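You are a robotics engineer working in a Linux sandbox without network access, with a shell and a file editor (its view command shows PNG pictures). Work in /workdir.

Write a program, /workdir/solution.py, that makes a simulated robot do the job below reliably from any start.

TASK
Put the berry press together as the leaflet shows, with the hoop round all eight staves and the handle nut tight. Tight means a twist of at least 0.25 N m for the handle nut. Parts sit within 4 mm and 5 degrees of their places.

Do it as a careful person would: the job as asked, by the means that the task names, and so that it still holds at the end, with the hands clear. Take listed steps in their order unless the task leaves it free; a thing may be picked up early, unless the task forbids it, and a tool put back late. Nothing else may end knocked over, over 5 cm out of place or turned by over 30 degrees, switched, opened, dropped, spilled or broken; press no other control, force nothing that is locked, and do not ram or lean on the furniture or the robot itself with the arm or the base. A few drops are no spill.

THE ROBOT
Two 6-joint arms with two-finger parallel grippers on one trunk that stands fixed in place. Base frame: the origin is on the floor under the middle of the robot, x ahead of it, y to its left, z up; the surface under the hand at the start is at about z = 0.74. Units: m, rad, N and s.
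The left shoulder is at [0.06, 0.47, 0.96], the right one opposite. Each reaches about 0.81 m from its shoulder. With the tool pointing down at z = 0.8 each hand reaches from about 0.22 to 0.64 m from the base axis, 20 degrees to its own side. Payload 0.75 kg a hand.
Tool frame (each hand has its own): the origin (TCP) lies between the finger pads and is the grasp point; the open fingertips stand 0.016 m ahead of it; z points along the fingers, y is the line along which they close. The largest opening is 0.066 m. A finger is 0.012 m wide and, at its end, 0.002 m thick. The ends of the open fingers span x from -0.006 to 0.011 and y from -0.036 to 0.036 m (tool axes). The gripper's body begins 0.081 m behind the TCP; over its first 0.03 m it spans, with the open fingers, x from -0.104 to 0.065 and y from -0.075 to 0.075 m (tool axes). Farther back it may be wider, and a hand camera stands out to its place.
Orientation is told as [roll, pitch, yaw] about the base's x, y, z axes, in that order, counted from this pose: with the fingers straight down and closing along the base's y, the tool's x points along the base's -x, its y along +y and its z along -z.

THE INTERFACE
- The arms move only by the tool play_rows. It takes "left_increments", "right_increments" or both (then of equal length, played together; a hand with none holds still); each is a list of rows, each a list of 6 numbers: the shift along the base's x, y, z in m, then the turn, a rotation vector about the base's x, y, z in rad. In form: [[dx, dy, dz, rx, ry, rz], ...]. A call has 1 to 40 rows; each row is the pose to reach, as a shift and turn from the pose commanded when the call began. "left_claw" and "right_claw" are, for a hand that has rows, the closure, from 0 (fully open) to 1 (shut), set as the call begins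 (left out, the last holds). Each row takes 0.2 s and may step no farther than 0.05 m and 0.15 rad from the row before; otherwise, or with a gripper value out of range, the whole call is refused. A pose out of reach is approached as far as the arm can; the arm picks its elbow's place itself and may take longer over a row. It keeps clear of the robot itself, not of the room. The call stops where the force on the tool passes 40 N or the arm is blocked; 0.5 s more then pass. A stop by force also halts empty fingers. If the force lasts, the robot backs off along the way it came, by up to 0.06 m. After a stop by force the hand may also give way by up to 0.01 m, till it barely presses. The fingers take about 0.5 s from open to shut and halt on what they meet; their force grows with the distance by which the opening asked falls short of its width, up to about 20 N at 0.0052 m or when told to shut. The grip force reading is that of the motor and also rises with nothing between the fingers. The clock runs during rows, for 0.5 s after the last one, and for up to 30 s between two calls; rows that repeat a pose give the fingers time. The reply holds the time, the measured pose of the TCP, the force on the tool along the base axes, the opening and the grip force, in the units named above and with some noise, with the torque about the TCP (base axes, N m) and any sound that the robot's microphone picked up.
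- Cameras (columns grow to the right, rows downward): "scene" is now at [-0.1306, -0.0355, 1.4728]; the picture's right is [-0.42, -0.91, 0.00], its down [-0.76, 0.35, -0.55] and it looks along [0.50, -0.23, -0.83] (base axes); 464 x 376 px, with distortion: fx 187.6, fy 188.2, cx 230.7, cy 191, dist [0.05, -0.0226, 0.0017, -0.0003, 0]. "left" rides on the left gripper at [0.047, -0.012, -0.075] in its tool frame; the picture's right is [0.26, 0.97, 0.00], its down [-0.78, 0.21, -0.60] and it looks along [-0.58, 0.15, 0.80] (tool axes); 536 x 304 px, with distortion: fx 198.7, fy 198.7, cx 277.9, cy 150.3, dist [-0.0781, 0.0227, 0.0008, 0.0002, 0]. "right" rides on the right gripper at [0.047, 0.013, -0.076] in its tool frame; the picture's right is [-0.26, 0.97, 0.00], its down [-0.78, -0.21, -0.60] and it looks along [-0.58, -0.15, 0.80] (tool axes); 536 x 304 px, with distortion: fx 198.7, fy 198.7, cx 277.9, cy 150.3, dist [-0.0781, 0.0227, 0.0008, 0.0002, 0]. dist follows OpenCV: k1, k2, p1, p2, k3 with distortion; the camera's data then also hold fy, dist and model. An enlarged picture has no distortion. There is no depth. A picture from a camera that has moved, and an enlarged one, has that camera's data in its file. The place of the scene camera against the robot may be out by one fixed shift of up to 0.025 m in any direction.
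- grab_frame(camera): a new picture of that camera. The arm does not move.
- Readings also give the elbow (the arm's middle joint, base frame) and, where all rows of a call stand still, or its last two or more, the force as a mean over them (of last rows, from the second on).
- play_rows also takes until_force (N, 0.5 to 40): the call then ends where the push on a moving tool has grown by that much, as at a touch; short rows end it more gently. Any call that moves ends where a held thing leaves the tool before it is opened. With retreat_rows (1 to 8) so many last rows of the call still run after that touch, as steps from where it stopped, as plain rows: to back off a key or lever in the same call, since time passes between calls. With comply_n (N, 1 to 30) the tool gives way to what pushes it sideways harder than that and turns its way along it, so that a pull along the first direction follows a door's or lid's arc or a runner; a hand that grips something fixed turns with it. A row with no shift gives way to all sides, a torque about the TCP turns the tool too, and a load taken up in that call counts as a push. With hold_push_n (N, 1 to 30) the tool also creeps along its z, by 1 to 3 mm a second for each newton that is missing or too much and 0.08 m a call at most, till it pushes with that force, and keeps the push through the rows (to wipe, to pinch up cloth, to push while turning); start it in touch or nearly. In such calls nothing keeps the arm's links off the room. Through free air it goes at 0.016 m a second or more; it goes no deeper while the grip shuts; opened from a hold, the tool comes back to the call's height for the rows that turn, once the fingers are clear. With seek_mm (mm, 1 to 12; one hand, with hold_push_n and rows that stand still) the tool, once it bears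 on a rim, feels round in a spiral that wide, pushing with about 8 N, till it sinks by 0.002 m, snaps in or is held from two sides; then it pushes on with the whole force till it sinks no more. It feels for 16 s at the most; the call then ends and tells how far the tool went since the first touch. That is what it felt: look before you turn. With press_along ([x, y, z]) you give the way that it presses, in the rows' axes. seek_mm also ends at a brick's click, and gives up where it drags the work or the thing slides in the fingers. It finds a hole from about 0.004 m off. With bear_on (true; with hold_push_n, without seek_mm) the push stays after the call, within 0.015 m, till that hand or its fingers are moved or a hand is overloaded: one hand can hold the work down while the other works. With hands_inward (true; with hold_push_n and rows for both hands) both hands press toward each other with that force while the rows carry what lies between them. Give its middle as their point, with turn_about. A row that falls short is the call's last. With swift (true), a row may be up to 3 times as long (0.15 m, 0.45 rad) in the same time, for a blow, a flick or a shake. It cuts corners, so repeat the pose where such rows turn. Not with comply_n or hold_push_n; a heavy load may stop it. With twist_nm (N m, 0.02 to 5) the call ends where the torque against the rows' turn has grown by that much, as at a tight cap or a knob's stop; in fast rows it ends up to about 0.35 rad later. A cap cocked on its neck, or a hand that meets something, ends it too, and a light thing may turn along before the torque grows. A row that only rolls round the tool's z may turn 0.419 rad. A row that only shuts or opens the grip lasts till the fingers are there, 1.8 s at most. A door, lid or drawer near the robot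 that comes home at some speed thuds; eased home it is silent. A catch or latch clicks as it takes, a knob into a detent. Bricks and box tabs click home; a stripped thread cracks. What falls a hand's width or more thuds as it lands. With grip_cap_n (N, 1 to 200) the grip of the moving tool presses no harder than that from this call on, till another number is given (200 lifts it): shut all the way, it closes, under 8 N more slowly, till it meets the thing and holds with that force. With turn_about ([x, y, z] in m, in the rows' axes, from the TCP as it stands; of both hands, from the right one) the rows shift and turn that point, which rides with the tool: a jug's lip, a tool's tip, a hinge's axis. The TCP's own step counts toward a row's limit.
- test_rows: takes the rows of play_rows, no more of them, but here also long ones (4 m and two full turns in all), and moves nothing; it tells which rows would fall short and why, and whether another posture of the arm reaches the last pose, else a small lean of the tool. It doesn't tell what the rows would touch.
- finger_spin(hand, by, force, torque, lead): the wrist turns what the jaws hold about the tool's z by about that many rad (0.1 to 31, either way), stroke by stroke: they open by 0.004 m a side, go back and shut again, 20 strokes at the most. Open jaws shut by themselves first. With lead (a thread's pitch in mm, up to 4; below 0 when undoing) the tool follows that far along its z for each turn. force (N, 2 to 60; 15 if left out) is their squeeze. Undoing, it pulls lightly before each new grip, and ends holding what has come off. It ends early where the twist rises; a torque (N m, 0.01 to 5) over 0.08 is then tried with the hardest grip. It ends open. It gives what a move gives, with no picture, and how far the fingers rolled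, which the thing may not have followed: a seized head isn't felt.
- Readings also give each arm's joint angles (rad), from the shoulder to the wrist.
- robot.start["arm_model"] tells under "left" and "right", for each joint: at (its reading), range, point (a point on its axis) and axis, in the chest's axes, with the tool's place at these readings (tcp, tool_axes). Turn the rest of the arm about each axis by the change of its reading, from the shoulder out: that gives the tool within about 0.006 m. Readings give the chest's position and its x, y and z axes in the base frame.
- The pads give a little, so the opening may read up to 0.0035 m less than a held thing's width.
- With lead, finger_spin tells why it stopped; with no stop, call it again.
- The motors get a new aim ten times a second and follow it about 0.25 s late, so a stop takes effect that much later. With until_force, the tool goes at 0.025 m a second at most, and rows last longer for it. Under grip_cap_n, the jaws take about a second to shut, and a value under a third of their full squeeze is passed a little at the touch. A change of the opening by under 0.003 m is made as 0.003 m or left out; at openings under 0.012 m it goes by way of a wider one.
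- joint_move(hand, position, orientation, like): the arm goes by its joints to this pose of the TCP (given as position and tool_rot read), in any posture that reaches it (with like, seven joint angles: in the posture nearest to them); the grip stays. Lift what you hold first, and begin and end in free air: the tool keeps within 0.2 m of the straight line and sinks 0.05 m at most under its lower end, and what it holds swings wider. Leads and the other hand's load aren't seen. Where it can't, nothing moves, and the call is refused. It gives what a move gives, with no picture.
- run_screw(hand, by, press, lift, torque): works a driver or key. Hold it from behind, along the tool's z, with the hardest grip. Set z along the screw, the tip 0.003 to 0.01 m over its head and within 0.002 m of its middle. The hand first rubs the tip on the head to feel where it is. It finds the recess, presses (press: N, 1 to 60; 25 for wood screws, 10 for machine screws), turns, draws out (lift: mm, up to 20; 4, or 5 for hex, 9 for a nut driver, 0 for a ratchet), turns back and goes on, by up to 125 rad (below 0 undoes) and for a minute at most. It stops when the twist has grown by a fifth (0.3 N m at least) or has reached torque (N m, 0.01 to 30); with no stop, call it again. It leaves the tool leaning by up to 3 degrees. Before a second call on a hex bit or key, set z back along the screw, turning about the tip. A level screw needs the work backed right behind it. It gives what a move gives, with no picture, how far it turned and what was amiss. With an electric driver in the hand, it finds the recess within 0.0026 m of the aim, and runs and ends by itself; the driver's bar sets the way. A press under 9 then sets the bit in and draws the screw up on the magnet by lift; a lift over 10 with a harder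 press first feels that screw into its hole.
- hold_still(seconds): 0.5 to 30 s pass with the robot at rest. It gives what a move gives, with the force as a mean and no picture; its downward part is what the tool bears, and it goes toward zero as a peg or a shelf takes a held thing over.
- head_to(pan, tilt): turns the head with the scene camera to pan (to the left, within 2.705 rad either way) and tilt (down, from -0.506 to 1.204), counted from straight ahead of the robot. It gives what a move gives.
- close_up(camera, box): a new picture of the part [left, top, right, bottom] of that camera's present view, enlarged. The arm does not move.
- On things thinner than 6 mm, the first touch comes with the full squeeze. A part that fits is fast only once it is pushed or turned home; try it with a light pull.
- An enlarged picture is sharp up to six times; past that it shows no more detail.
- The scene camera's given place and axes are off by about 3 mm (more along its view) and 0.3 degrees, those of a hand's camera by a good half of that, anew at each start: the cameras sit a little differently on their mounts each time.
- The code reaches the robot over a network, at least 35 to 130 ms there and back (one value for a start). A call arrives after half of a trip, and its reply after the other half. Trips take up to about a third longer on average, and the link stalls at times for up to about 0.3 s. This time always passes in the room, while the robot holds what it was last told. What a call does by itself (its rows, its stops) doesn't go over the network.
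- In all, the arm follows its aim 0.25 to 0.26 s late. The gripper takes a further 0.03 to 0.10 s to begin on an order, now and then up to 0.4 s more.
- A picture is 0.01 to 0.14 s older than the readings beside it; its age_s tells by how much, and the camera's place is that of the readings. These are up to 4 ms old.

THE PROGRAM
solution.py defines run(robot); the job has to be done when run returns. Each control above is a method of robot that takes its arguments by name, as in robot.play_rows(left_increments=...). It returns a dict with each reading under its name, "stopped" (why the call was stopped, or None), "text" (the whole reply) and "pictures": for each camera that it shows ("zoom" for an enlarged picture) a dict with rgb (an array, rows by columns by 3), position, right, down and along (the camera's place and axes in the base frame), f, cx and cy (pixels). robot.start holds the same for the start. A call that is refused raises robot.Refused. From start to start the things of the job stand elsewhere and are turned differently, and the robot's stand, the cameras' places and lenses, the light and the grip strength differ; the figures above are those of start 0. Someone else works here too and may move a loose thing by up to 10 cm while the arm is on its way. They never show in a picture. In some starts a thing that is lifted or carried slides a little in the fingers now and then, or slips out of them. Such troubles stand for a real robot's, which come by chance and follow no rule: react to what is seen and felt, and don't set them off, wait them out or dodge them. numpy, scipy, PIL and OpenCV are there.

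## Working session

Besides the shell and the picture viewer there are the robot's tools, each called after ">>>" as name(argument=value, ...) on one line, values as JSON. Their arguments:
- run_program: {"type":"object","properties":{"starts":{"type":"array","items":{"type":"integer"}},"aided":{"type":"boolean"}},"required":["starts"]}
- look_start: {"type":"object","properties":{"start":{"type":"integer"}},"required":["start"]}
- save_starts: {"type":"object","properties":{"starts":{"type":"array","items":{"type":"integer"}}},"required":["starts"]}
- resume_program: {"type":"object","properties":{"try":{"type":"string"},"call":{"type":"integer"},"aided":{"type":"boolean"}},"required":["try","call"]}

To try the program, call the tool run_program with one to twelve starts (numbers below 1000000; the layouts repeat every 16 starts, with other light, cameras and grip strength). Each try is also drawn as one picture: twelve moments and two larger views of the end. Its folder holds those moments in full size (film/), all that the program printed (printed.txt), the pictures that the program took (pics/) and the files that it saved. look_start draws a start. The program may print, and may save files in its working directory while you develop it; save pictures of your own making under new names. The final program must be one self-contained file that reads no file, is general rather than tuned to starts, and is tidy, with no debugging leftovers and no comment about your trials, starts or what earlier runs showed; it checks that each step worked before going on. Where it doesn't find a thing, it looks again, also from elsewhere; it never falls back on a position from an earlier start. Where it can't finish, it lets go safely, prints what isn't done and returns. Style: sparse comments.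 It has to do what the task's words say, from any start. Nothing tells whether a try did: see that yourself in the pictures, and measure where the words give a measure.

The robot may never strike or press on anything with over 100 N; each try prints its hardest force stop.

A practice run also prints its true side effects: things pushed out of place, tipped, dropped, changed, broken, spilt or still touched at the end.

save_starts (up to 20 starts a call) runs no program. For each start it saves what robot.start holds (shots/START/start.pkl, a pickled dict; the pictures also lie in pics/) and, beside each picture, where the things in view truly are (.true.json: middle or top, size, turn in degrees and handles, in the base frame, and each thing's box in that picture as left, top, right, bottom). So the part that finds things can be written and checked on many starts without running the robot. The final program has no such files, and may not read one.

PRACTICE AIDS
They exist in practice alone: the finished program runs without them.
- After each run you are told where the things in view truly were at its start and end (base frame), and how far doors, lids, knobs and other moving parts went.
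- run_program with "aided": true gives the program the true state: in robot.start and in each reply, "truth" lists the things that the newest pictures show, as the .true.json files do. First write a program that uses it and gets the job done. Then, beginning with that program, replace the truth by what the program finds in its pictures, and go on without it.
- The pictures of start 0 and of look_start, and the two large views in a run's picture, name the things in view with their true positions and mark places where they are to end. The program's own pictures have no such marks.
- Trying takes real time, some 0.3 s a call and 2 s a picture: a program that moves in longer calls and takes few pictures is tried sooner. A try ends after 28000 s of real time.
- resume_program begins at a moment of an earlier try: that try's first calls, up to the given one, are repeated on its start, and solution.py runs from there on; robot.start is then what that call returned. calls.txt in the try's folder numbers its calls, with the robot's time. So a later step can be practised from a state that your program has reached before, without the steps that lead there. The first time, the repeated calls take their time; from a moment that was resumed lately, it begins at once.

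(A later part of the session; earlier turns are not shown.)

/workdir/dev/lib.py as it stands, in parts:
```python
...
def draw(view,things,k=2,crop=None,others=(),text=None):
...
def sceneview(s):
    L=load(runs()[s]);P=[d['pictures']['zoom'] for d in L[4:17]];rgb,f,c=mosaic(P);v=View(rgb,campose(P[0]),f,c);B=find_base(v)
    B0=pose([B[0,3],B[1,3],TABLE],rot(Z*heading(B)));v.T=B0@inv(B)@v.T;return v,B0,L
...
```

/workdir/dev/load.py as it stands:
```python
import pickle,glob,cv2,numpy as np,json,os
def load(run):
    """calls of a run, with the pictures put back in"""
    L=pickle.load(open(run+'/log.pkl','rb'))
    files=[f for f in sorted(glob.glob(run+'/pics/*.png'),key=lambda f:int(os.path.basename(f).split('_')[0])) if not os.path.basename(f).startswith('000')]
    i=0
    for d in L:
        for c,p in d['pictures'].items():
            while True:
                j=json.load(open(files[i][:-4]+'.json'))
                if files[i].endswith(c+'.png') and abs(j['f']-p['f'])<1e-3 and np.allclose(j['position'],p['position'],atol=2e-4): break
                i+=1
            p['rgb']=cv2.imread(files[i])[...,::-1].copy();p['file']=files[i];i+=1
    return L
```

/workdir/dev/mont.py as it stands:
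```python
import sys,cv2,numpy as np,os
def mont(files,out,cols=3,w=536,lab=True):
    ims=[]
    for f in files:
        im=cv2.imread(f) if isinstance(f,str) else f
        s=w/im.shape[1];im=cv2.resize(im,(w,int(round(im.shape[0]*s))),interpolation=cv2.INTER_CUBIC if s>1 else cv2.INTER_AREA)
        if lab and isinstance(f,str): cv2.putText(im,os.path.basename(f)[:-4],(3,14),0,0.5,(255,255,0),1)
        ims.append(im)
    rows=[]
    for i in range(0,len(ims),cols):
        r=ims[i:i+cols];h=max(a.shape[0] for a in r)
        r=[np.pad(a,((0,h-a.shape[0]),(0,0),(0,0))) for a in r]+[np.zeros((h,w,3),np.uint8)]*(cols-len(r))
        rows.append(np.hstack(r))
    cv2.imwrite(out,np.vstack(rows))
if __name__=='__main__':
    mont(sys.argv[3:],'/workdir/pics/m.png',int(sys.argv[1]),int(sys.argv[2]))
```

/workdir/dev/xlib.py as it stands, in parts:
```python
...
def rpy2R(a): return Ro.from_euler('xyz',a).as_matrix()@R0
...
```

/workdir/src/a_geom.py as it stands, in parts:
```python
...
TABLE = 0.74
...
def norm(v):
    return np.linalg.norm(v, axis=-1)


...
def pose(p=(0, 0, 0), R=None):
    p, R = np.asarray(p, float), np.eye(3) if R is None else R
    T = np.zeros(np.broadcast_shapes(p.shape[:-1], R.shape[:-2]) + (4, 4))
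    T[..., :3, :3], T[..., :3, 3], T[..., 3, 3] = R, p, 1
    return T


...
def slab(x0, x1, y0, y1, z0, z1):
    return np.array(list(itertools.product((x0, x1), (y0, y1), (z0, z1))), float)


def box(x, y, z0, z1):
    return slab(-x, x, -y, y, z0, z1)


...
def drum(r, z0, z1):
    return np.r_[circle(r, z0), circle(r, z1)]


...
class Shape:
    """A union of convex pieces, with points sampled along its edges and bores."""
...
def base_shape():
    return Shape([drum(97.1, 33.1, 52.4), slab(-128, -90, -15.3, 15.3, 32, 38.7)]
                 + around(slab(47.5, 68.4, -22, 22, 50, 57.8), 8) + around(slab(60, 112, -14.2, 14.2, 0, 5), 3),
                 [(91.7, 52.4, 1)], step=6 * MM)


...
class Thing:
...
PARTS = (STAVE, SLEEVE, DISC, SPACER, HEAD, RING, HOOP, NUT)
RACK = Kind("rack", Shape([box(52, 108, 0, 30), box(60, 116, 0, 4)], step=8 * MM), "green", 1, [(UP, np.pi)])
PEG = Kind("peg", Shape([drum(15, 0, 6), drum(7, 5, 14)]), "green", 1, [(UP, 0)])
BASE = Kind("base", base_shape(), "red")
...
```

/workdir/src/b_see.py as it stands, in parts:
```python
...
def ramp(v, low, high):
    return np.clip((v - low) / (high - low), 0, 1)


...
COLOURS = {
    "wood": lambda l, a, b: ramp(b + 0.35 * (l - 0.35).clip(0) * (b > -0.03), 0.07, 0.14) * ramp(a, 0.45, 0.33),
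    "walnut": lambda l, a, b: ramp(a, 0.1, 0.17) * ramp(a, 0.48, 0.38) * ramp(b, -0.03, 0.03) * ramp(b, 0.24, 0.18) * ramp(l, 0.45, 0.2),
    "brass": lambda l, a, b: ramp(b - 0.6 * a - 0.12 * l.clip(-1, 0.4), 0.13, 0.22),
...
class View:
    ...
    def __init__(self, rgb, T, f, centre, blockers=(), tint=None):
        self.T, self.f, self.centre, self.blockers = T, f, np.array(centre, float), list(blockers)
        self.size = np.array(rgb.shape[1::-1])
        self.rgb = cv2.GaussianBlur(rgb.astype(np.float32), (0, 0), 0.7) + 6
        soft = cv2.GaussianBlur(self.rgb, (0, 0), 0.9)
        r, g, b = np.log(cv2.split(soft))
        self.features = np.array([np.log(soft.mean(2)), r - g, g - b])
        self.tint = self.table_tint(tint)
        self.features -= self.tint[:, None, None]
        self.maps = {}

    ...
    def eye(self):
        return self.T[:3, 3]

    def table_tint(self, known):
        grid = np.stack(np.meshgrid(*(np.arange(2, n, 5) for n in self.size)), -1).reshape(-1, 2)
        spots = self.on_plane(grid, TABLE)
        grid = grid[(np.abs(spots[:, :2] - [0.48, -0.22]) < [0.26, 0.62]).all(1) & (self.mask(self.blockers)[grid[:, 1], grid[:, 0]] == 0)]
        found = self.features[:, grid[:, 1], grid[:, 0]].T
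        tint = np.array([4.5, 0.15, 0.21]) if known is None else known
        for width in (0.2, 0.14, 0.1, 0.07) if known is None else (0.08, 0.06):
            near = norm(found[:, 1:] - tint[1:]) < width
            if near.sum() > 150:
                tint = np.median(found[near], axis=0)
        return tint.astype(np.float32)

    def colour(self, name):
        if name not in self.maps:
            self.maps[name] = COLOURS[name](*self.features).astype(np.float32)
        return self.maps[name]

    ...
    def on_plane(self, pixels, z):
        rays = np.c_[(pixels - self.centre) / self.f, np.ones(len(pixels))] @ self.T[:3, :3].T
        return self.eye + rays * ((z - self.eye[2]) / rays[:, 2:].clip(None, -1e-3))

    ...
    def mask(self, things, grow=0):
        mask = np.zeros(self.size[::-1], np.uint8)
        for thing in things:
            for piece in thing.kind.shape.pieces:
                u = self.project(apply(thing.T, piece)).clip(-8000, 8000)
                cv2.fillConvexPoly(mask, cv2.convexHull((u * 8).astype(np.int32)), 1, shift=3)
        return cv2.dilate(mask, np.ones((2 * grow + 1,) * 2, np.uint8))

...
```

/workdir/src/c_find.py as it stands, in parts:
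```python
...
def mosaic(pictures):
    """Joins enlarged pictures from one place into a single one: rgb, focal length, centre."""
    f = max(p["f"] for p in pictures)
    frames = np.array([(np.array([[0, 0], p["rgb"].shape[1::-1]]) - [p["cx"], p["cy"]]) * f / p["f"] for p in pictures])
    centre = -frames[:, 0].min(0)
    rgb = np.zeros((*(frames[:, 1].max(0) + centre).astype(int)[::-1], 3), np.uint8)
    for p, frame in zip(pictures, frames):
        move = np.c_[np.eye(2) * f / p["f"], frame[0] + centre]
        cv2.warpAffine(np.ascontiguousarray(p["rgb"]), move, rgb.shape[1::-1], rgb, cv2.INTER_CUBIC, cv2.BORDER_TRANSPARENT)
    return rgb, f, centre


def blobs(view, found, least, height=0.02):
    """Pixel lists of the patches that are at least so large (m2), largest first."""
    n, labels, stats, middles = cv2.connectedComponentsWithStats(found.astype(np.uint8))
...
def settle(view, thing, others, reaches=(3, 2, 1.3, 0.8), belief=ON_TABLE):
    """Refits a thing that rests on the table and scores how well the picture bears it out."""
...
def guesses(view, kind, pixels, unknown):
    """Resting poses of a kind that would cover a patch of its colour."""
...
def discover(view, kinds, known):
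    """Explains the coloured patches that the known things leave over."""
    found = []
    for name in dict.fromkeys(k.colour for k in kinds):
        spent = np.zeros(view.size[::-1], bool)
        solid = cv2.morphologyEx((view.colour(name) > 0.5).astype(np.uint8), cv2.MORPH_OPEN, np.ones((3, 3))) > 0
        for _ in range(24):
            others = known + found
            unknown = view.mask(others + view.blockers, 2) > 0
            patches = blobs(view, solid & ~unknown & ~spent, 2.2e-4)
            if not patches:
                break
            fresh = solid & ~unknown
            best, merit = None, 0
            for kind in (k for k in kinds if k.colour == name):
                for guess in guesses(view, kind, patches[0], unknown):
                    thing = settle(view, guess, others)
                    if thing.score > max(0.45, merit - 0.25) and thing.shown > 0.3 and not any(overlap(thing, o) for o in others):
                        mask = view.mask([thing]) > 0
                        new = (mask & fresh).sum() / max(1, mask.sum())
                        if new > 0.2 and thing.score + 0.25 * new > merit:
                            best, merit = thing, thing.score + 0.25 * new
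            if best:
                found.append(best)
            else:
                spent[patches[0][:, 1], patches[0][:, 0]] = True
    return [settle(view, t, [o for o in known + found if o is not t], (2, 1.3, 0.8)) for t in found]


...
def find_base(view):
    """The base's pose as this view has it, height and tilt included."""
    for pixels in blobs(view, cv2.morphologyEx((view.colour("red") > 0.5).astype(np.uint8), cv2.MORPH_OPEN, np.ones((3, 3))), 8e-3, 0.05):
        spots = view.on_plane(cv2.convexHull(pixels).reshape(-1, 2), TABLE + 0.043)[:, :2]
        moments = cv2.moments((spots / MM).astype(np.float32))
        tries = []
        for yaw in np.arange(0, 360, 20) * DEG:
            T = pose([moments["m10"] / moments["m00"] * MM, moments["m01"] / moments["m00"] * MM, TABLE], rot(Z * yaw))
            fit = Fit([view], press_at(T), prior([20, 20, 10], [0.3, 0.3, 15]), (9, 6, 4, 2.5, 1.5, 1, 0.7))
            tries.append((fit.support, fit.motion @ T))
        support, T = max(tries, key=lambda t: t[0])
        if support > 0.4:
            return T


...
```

View /workdir/pics/m.png

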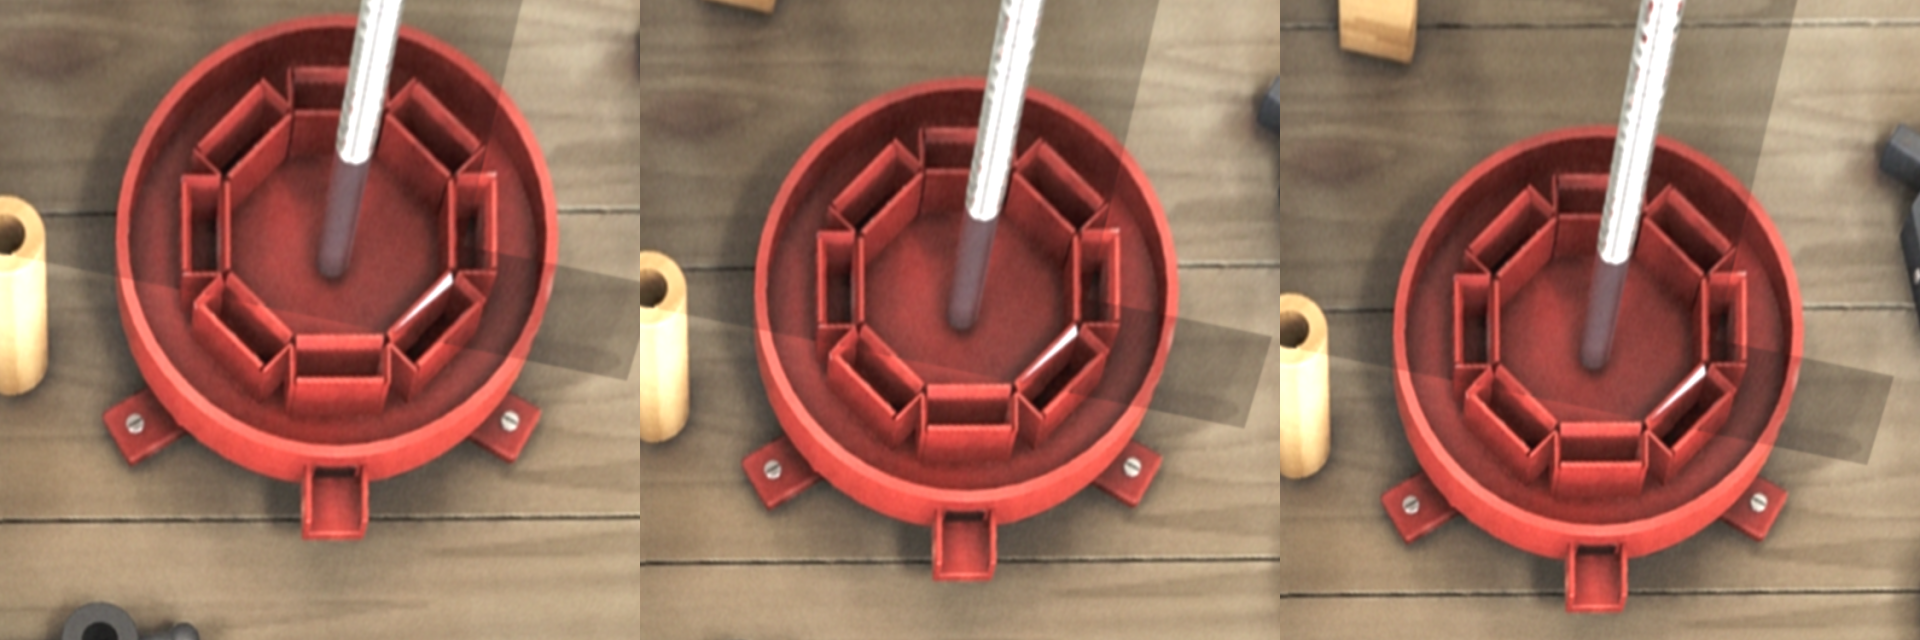

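```bash
cd /workdir/src; python3 - <<'E'
def sub(f,a,b):
    s=open(f).read();assert a in s,(f,a);open(f,'w').write(s.replace(a,b))
sub('a_geom.py','slab(-128, -90, -15.3, 15.3, 32, 38.7)','slab(-117, -90, -15.3, 15.3, 29, 38.7)')
sub('a_geom.py','box(52, 108, 0, 30), box(60, 116, 0, 4)','box(66, 99.5, 0, 30), box(65, 110, 0, 4)')
sub('a_geom.py','drum(15, 0, 6), drum(7, 5, 14)','drum(16, 0, 7), drum(7, 5, 17)')
sub('b_see.py','''        soft = cv2.GaussianBlur(self.rgb, (0, 0), 0.9)
        r, g, b = np.log(cv2.split(soft))
        self.features = np.array([np.log(soft.mean(2)), r - g, g - b])
''','''        soft = np.array(cv2.split(cv2.GaussianBlur(self.rgb - 6, (0, 0), 0.9)))
        r, g, b = np.log(soft + 4) + 0.55 * (soft / 255) ** 5  # undoes the camera's flattening of highlights
        self.features = np.array([(r + g + b) / 3, r - g, g - b])
''')
sub('b_see.py','ramp(b + 0.35 * (l - 0.35).clip(0) * (b > -0.03), 0.07, 0.14) * ramp(a, 0.45, 0.33)','ramp(b + 0.3 * (l - 0.55).clip(0) * (b > 0), 0.06, 0.13) * ramp(a, 0.48, 0.38)')
sub('b_see.py','ramp(a, 0.48, 0.38) * ramp(b, -0.03, 0.03)','ramp(a, 0.5, 0.4) * ramp(b, -0.03, 0.03)')
sub('b_see.py','np.array([4.5, 0.15, 0.21])','np.array([4.5, 0.16, 0.22])')
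sub('c_find.py','''    rgb = np.zeros((*(frames[:, 1].max(0) + centre).astype(int)[::-1], 3), np.uint8)
    for p, frame in zip(pictures, frames):
        move = np.c_[np.eye(2) * f / p["f"], frame[0] + centre]
        cv2.warpAffine(np.ascontiguousarray(p["rgb"]), move, rgb.shape[1::-1], rgb, cv2.INTER_CUBIC, cv2.BORDER_TRANSPARENT)
''','''    rgb = np.zeros((*(frames[:, 1].max(0) + centre).astype(int)[::-1], 3), np.uint8)
    for p, frame in zip(pictures, frames):
        move = np.c_[np.eye(2) * f / p["f"], frame[0] + centre]
        tile = cv2.warpAffine(np.ascontiguousarray(p["rgb"]), move, rgb.shape[1::-1], flags=cv2.INTER_CUBIC)
        shown = cv2.erode(tile.max(2), np.ones((7, 7))) > 0
        both = shown & (rgb[..., 1] > 30)
        gain = np.median(rgb[both, 1] / (tile[both, 1] + 0.1)) if both.any() else 1
        rgb[shown] = (tile[shown] * gain).clip(0, 255)
''')
sub('c_find.py','''            tries.append((fit.support, fit.motion @ T))
        support, T = max(tries, key=lambda t: t[0])''','''            tries.append((fit.seen * (fit.support - 0.3), fit.support, fit.motion @ T))
        _, support, T = max(tries, key=lambda t: t[0])''')
sub('c_find.py','thing.shown > 0.3','thing.shown > 0.25')
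E
cd /workdir/dev; export OMP_NUM_THREADS=1 OPENBLAS_NUM_THREADS=1; time python3 t_survey.py
```

```text
0 t 3 8 B [ 0.48 -0.32] dz 3.1 yaw -0.3 maxerr [1.5  0.66] minscore 0.77 leaf [ 0.7  -0.82]
1 t 3 7 B [ 0.43 -0.16] dz -0.5 yaw 0.2 maxerr [1.4  1.85] minscore 0.84 leaf [ 0.66 -0.65]
2 t 2 6 B [ 0.45 -0.14] dz -3.0 yaw 0.4 maxerr [3.53 1.15] minscore 0.81 leaf [ 0.64 -0.64]
3 t 2 6 B [ 0.43 -0.35] dz 1.0 yaw -0.2 maxerr [1.26 1.82] minscore 0.74 leaf [ 0.6  -0.85] MISS thrust head [0.278, -0.855, 0.748]
4 t 2 6 B [ 0.5  -0.01] dz -2.2 yaw -0.1 maxerr [1.95 1.1 ] minscore 0.77 leaf [ 0.72 -0.43]
5 t 2 5 B [ 0.42 -0.25] dz 4.5 yaw -0.2 maxerr [8.35 1.3 ] minscore 0.61 leaf [ 0.66 -0.73]
6 t 2 6 B [ 0.42 -0.14] dz -2.0 yaw 0.1 maxerr [2.03 0.97] minscore 0.70 leaf [ 0.64 -0.63]
7 t 3 7 B [ 0.44 -0.19] dz -1.0 yaw 0.1 maxerr [1.17 1.17] minscore 0.78 leaf [ 0.69 -0.68]
8 t 2 6 B [ 0.45 -0.13] dz 0.8 yaw 0.6 maxerr [4.62 1.3 ] minscore 0.82 leaf [ 0.7  -0.57] | rack [0.49 0.17] r0 y0 0.55
9 t 3 6 B [ 0.5  -0.18] dz -2.4 yaw -0.1 maxerr [2.38 0.6 ] minscore 0.81 leaf [ 0.74 -0.68]
10 t 2 6 B [ 0.46 -0.21] dz 0.5 yaw -0.3 maxerr [3.89 1.  ] minscore 0.82 leaf [ 0.67 -0.68]
11 t 2 6 B [ 0.5  -0.03] dz -0.4 yaw -0.0 maxerr [2.04 1.89] minscore 0.77 leaf [ 0.71 -0.53] MISS basket stave [0.454, 0.423, 0.746]
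12 t 2 6 B [ 0.5  -0.16] dz 7.9 yaw 0.6 maxerr [3.7  1.26] minscore 0.79 leaf [ 0.72 -0.66]
13 t 2 5 B [ 0.49 -0.32] dz -2.3 yaw -0.3 maxerr [1.9 1.8] minscore 0.81 leaf [ 0.7  -0.81]
14 t 2 5 B [ 0.45 -0.13] dz 8.2 yaw 0.2 maxerr [1.57 1.63] minscore 0.80 leaf [ 0.7  -0.63]
15 t 2 5 B [ 0.49 -0.32] dz -0.3 yaw 0.1 maxerr [1.87 1.42] minscore 0.85 leaf [ 0.7  -0.81]
real	1m10.529s
user	2m16.027s
sys	0m1.218s
```

```bash
cd /workdir/dev; cat > t1.py <<'E'
from lib import *
ims=[];D={RACK:[],PEG:[]}
for s in(0,4,8,10,12):
    v,B,L=sceneview(s);G=blobs(v,ndimage.binary_opening(v.colour('green')>.5,np.ones((3,3))),2e-4)
    for k in(RACK,PEG):
        c=[settle(v,g,[]) for p in G[:4] for g in guesses(v,k,p,np.zeros(v.size[::-1],bool))]
        if not c: print(s,k.name,'none');continue
        t=max(c,key=lambda t:t.score);m=v.mask([t])>0;print(s,k.name,t.score,np.percentile(v.features[:,m],[10,50,90],axis=1).T.tolist()[0][1],np.percentile(v.features[2,m]-v.features[1,m],[10,50,90]),np.percentile(v.features[1,m],[10,50,90]));D[k].append((v,t))
        if s<9: ims.append(draw(v,[t],3,20))
mont(ims,'../pics/m.png',3,600)
spec={RACK:(lambda a,b,h,c,d,e:Shape([box(a,b,0,h),box(c,d,0,e)],step=8*MM),dict(a=66,b=99.5,h=30,c=65,d=110,e=4)),PEG:(lambda a,b,c,d:Shape([drum(a,0,b),drum(c,b-1,d)]),dict(a=16,b=7,c=7,d=17))}
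for kind,(mk,P) in spec.items():
    def ev(P):
        kind.shape=mk(**P);return np.mean([settle(v,t,[]).score for v,t in D[kind]])
    for st in(2,1.5,1.,.6):
        for k in P:
            c=np.array([ev({**P,k:max(.5,P[k]+st*j)}) for j in(-2,-1,0,1,2)]);w=np.exp((c-c.max())/(np.ptp(c)*.2+1e-3));P[k]=max(.5,P[k]+st*(w@np.arange(-2,3))/w.sum())
    print(kind.name,{k:round(float(v),1) for k,v in P.items()},round(ev(P),3),flush=True)
E
python3 t1.py
```

```text
0 rack 0.3686398101457431 -0.36705875396728516 [0.08 0.13 0.17] [-0.24 -0.2  -0.15]
0 peg 0.3615698727766952 -0.4835991859436035 [0.09 0.15 0.18] [-0.22 -0.2  -0.17]
4 rack 0.3861466674337853 -0.2984805107116699 [0.05 0.15 0.19] [-0.26 -0.2  -0.16]
4 peg 0.42708750639384774 -0.4298892021179199 [0.35 0.45 0.49] [-0.43 -0.41 -0.34]
8 rack 0.4564377057693992 -0.3175325393676758 [0.07 0.15 0.19] [-0.27 -0.21 -0.04]
8 peg 0.3634921519586764 -0.2907588481903076 [0.11 0.15 0.17] [-0.27 -0.22 -0.19]
10 rack 0.3672067231517521 -0.351900577545166 [0.06 0.14 0.18] [-0.26 -0.21 -0.15]
10 peg 0.32921144427623783 -0.3570070266723633 [0.07 0.14 0.18] [-0.24 -0.22 -0.17]
12 rack 0.345758996600811 -0.3350696563720703 [0.04 0.14 0.18] [-0.25 -0.2  -0.05]
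12 peg 0.400743333685373 -0.38349246978759766 [0.1  0.13 0.16] [-0.24 -0.21 -0.19]
rack {'a': 62.9, 'b': 99.3, 'h': 28.7, 'c': 66.1, 'd': 113.4, 'e': 4.4} 0.703
peg {'a': 16.8, 'b': 7.9, 'c': 6.0, 'd': 18.3} 0.461
```

```bash
cd /workdir/dev; sed -i 's/box(66, 99.5, 0, 30), box(65, 110, 0, 4)/box(63, 99.3, 0, 28.7), box(66, 113.4, 0, 4.4)/' ../src/a_geom.py; cat > t1.py <<'E'
from lib import *
ims=[];D=[]
for s in(0,1,2,8,10,12):
    v,B,L=sceneview(s);G=blobs(v,ndimage.binary_opening(v.colour('green')>.5,np.ones((3,3))),2e-4)
    p=min(G,key=lambda p:norm(v.on_plane(p.mean(0)[None],.748)[0]-B[:3,3]-[-.08,-.4,0]));c=v.on_plane(p.mean(0)[None],.747)[0];print(c-B[:3,3]);c[2]=TABLE
    D.append((v,Thing(PEG,pose(c))))
def ev(P):
    PEG.shape=Shape([drum(P[0],0,P[1]),drum(P[2],P[1]-1,P[3])]);return np.mean([settle(v,t,[]).score for v,t in D])
best=max((ev(P),P) for P in itertools.product((14,15,16),(4,6,8),(6,7),(10,12,14,16)));print(best);ev(best[1])
mont([draw(v,[settle(v,t,[])],8,30) for v,t in D],'../pics/m.png',6,300)
E
python3 t1.py
```

```text
[-0.07 -0.4   0.01]
[-0.07 -0.4   0.01]
[-0.07 -0.4   0.01]
[-0.07 -0.4   0.01]
[-0.07 -0.4   0.01]
[-0.07 -0.4   0.01]
(np.float64(0.8854154706093307), (14, 4, 6, 12))
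```

View /workdir/pics/m.png

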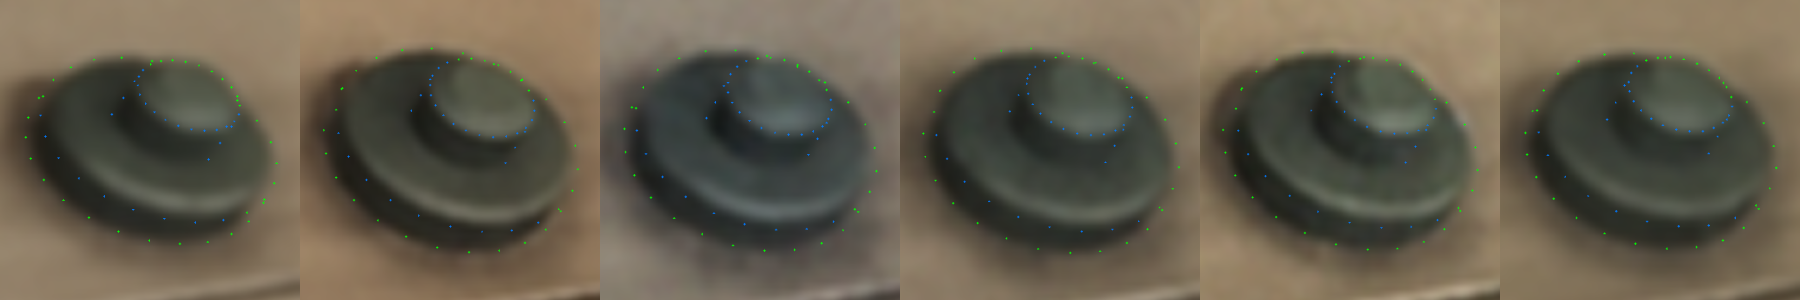

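```bash
cd /workdir; sed -i 's/drum(16, 0, 7), drum(7, 5, 17)/drum(13.5, 0, 5.5), drum(6, 4, 12.5)/' src/a_geom.py
python3 dev/mont.py 2 950 runs/003_start2/pics/00[2-5]_zoom.png
```

```text
(no output)
```

View /workdir/pics/m.png

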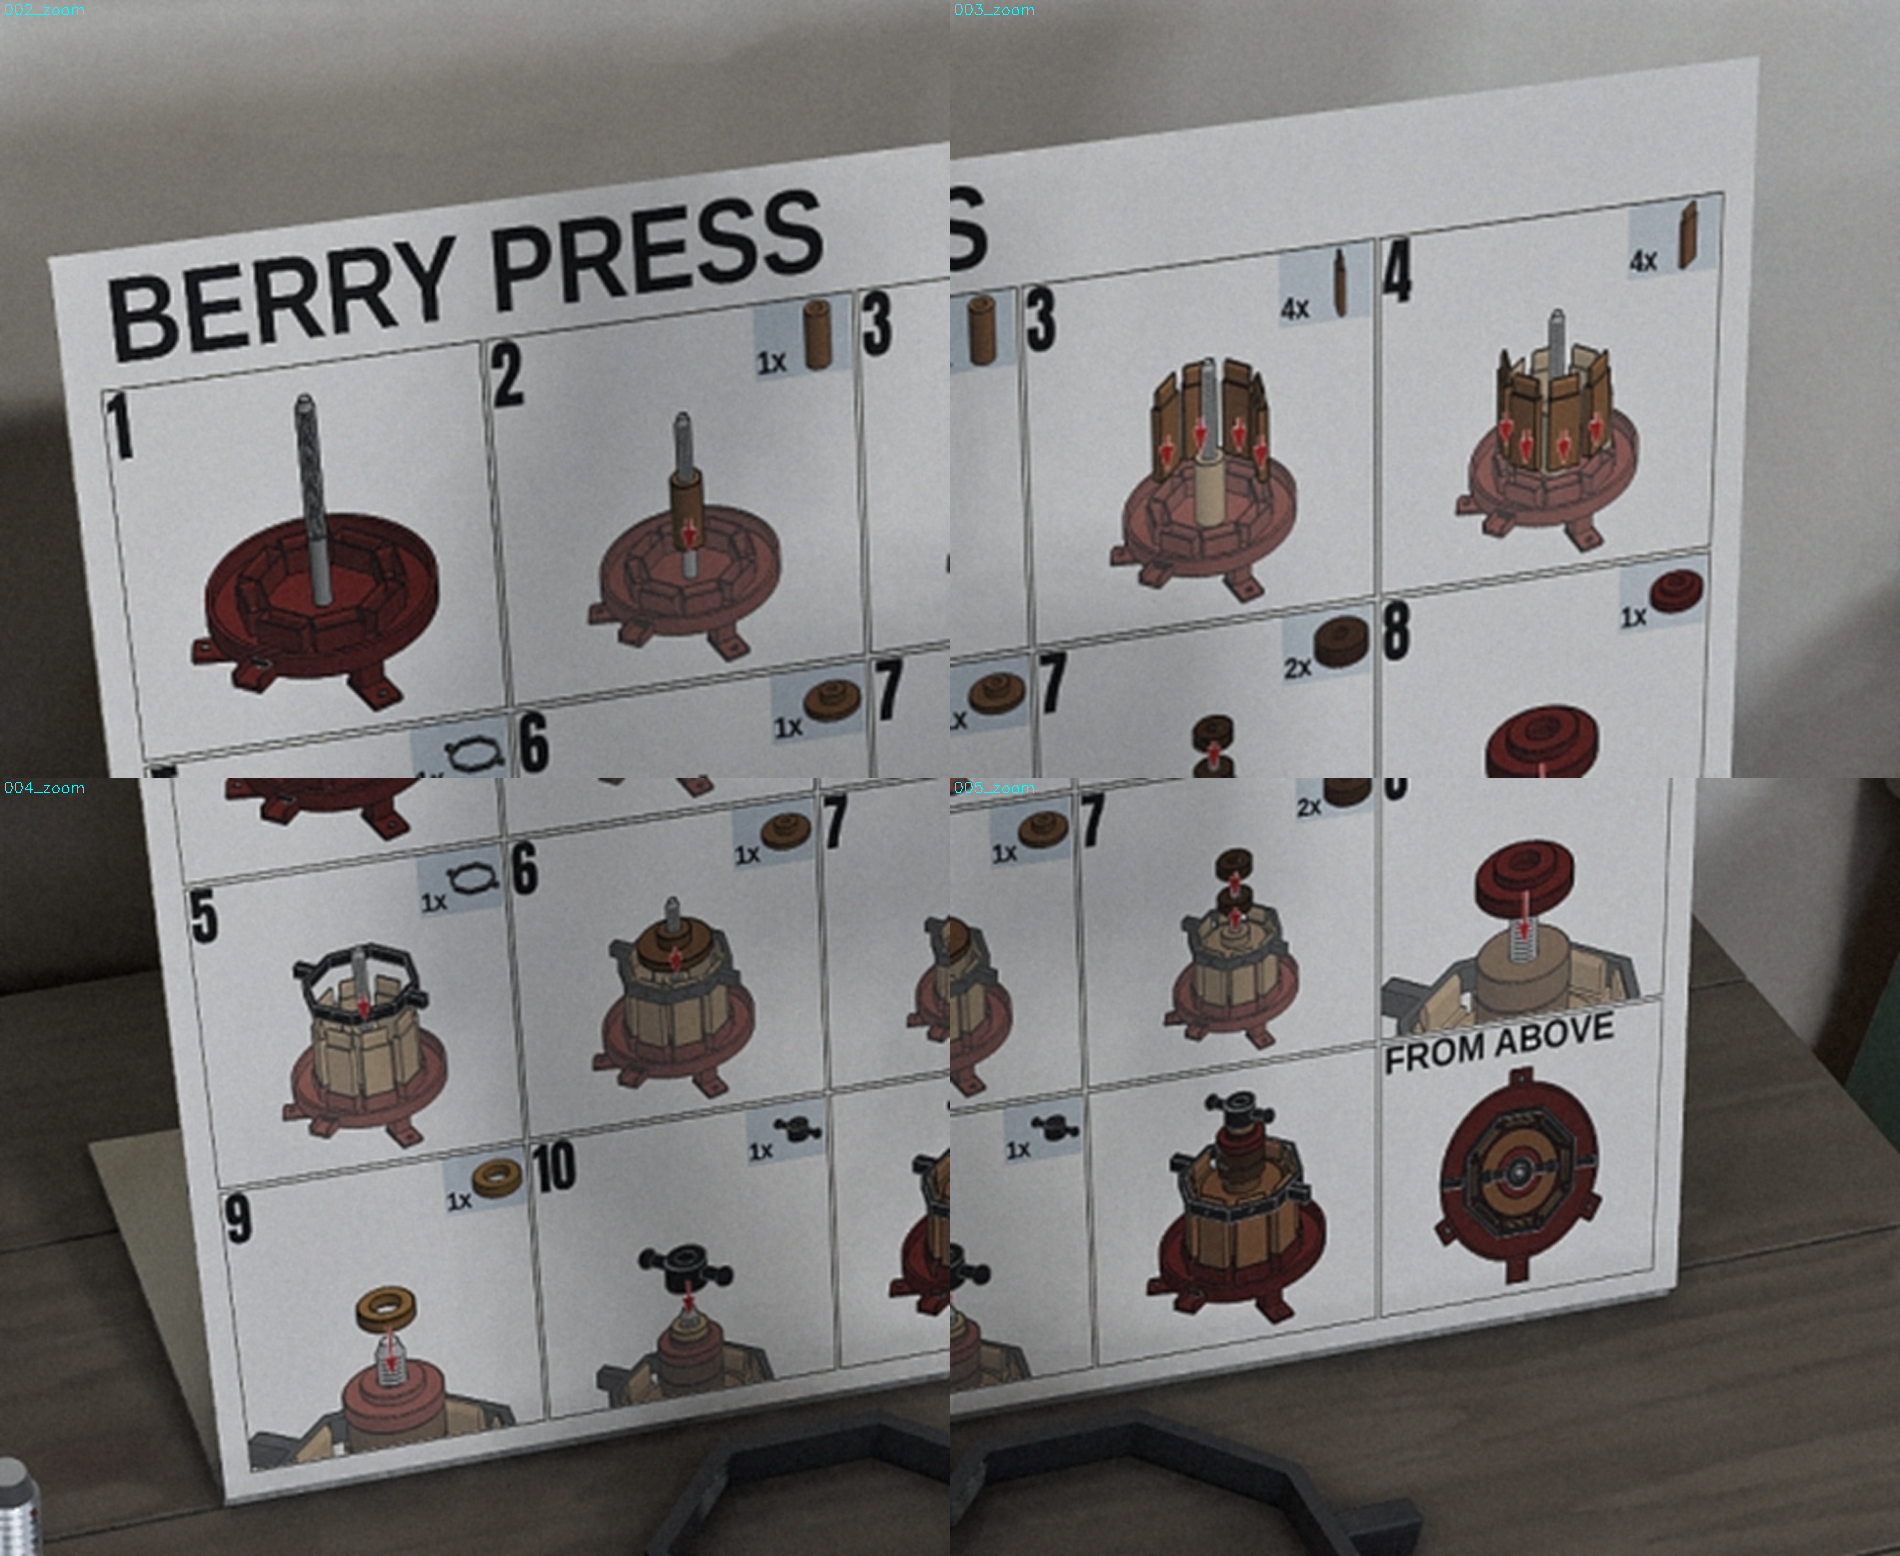

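```bash
cd /workdir
python3 - <<'E'
import pickle,numpy as np,sys
sys.path.insert(0,'dev')
from xlib import *
np.set_printoptions(precision=3,suppress=True,linewidth=200)
for s in range(0,16,2):
    d=pickle.load(open('shots/%d/start.pkl'%s,'rb'))
    o=[]
    for c,p in d['pictures'].items():
        o.append((c,p['rgb'].shape[:2],round(p['f']),round(p['cx']),round(p['cy']),np.round(p.get('dist',[0,0])[:2],2).tolist(),p.get('model')))
    h='right';R=rpy2R(d[h+'_tool_rot']);p=d['pictures'][h]
    print(s,o[:2],R.T@(p['position']-d[h+'_position']),R.T@p['along'],d['pictures']['scene']['position'],d['head pan, tilt'],d['left_position'],d['right_position'],d['chest position'])
print(d.keys(),p.keys())
E
```

```text
0 [('scene', (376, 464), 188, 231, 191, [0.05, -0.02], 'radial'), ('right', (304, 536), 199, 278, 150, [-0.08, 0.02], 'radial')] [ 0.047  0.012 -0.076] [-0.576 -0.154  0.803] [-0.131 -0.035  1.473] [-0.435, 0.988] [0.2806, 0.0706, 1.1016] [0.3095, -0.1716, 1.1022] [-0.0001, -0.0, 0.9602]
2 [('scene', (376, 464), 187, 231, 191, [0.05, -0.02], 'radial'), ('right', (304, 536), 199, 278, 150, [-0.08, 0.02], 'radial')] [ 0.047  0.013 -0.076] [-0.576 -0.153  0.803] [-0.125 -0.023  1.474] [-0.274, 0.972] [0.309, 0.2827, 1.1668] [0.3003, -0.4701, 1.156] [0.0003, -0.0, 0.9599]
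4 [('scene', (376, 464), 191, 231, 191, [0.05, -0.02], 'radial'), ('right', (304, 536), 199, 278, 150, [-0.08, 0.02], 'radial')] [ 0.047  0.011 -0.076] [-0.577 -0.151  0.803] [-0.12   0.009  1.476] [0.103, 0.953] [0.305, 0.1807, 1.1027] [0.2871, -0.0315, 1.1006] [0.0, -0.0, 0.9603]
6 [('scene', (376, 464), 191, 231, 191, [0.05, -0.02], 'radial'), ('right', (304, 536), 199, 278, 150, [-0.08, 0.02], 'radial')] [ 0.048  0.013 -0.075] [-0.578 -0.152  0.802] [-0.115 -0.025  1.486] [-0.264, 0.838] [0.3674, 0.292, 1.1028] [0.3001, -0.4699, 1.1559] [-0.0, 0.0001, 0.9601]
8 [('scene', (376, 464), 205, 231, 191, [0.05, -0.02], 'radial'), ('right', (304, 536), 199, 278, 150, [-0.08, 0.02], 'radial')] [ 0.047  0.013 -0.076] [-0.576 -0.153  0.803] [-0.115 -0.006  1.482] [-0.07, 0.885] [0.2612, 0.1262, 1.1028] [0.2818, -0.064, 1.101] [-0.0, 0.0001, 0.96]
10 [('scene', (376, 464), 205, 231, 191, [0.05, -0.02], 'radial'), ('right', (304, 536), 199, 278, 150, [-0.08, 0.02], 'radial')] [ 0.046  0.012 -0.075] [-0.574 -0.153  0.804] [-0.126 -0.012  1.47 ] [-0.141, 1.018] [0.2796, 0.0758, 1.1009] [0.3083, -0.1738, 1.1311] [0.0001, -0.0001, 0.96]
12 [('scene', (376, 464), 190, 231, 191, [0.05, -0.02], 'radial'), ('right', (304, 536), 199, 278, 150, [-0.08, 0.02], 'radial')] [ 0.047  0.012 -0.076] [-0.576 -0.152  0.803] [-0.127 -0.016  1.47 ] [-0.202, 1.023] [0.2747, 0.092, 1.1016] [0.2642, -0.1164, 1.102] [0.0, -0.0001, 0.96]
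14 [('scene', (376, 464), 204, 231, 191, [0.05, -0.02], 'radial'), ('right', (304, 536), 199, 278, 150, [-0.08, 0.02], 'radial')] [ 0.047  0.013 -0.076] [-0.576 -0.151  0.803] [-0.118 -0.012  1.479] [-0.131, 0.916] [0.2769, 0.086, 1.1016] [0.3023, -0.1837, 1.1026] [0.0001, -0.0001, 0.9599]
dict_keys(['stopped', 'text', 'clock', 'left_position', 'left_tool_rot', 'left_contact_force', 'left_torque', 'left_finger_gap', 'left_gripper_force', 'left_joint angles', 'left_elbow', 'right_position', 'right_tool_rot', 'right_contact_force', 'right_torque', 'right_finger_gap', 'right_gripper_force', 'right_joint angles', 'right_elbow', 'chest position', 'chest axes', 'head pan, tilt', 'pictures', 'arm_model']) dict_keys(['position', 'right', 'down', 'along', 'f', 'cx', 'cy', 'fy', 'dist', 'model', 'age_s', 'rgb'])
```

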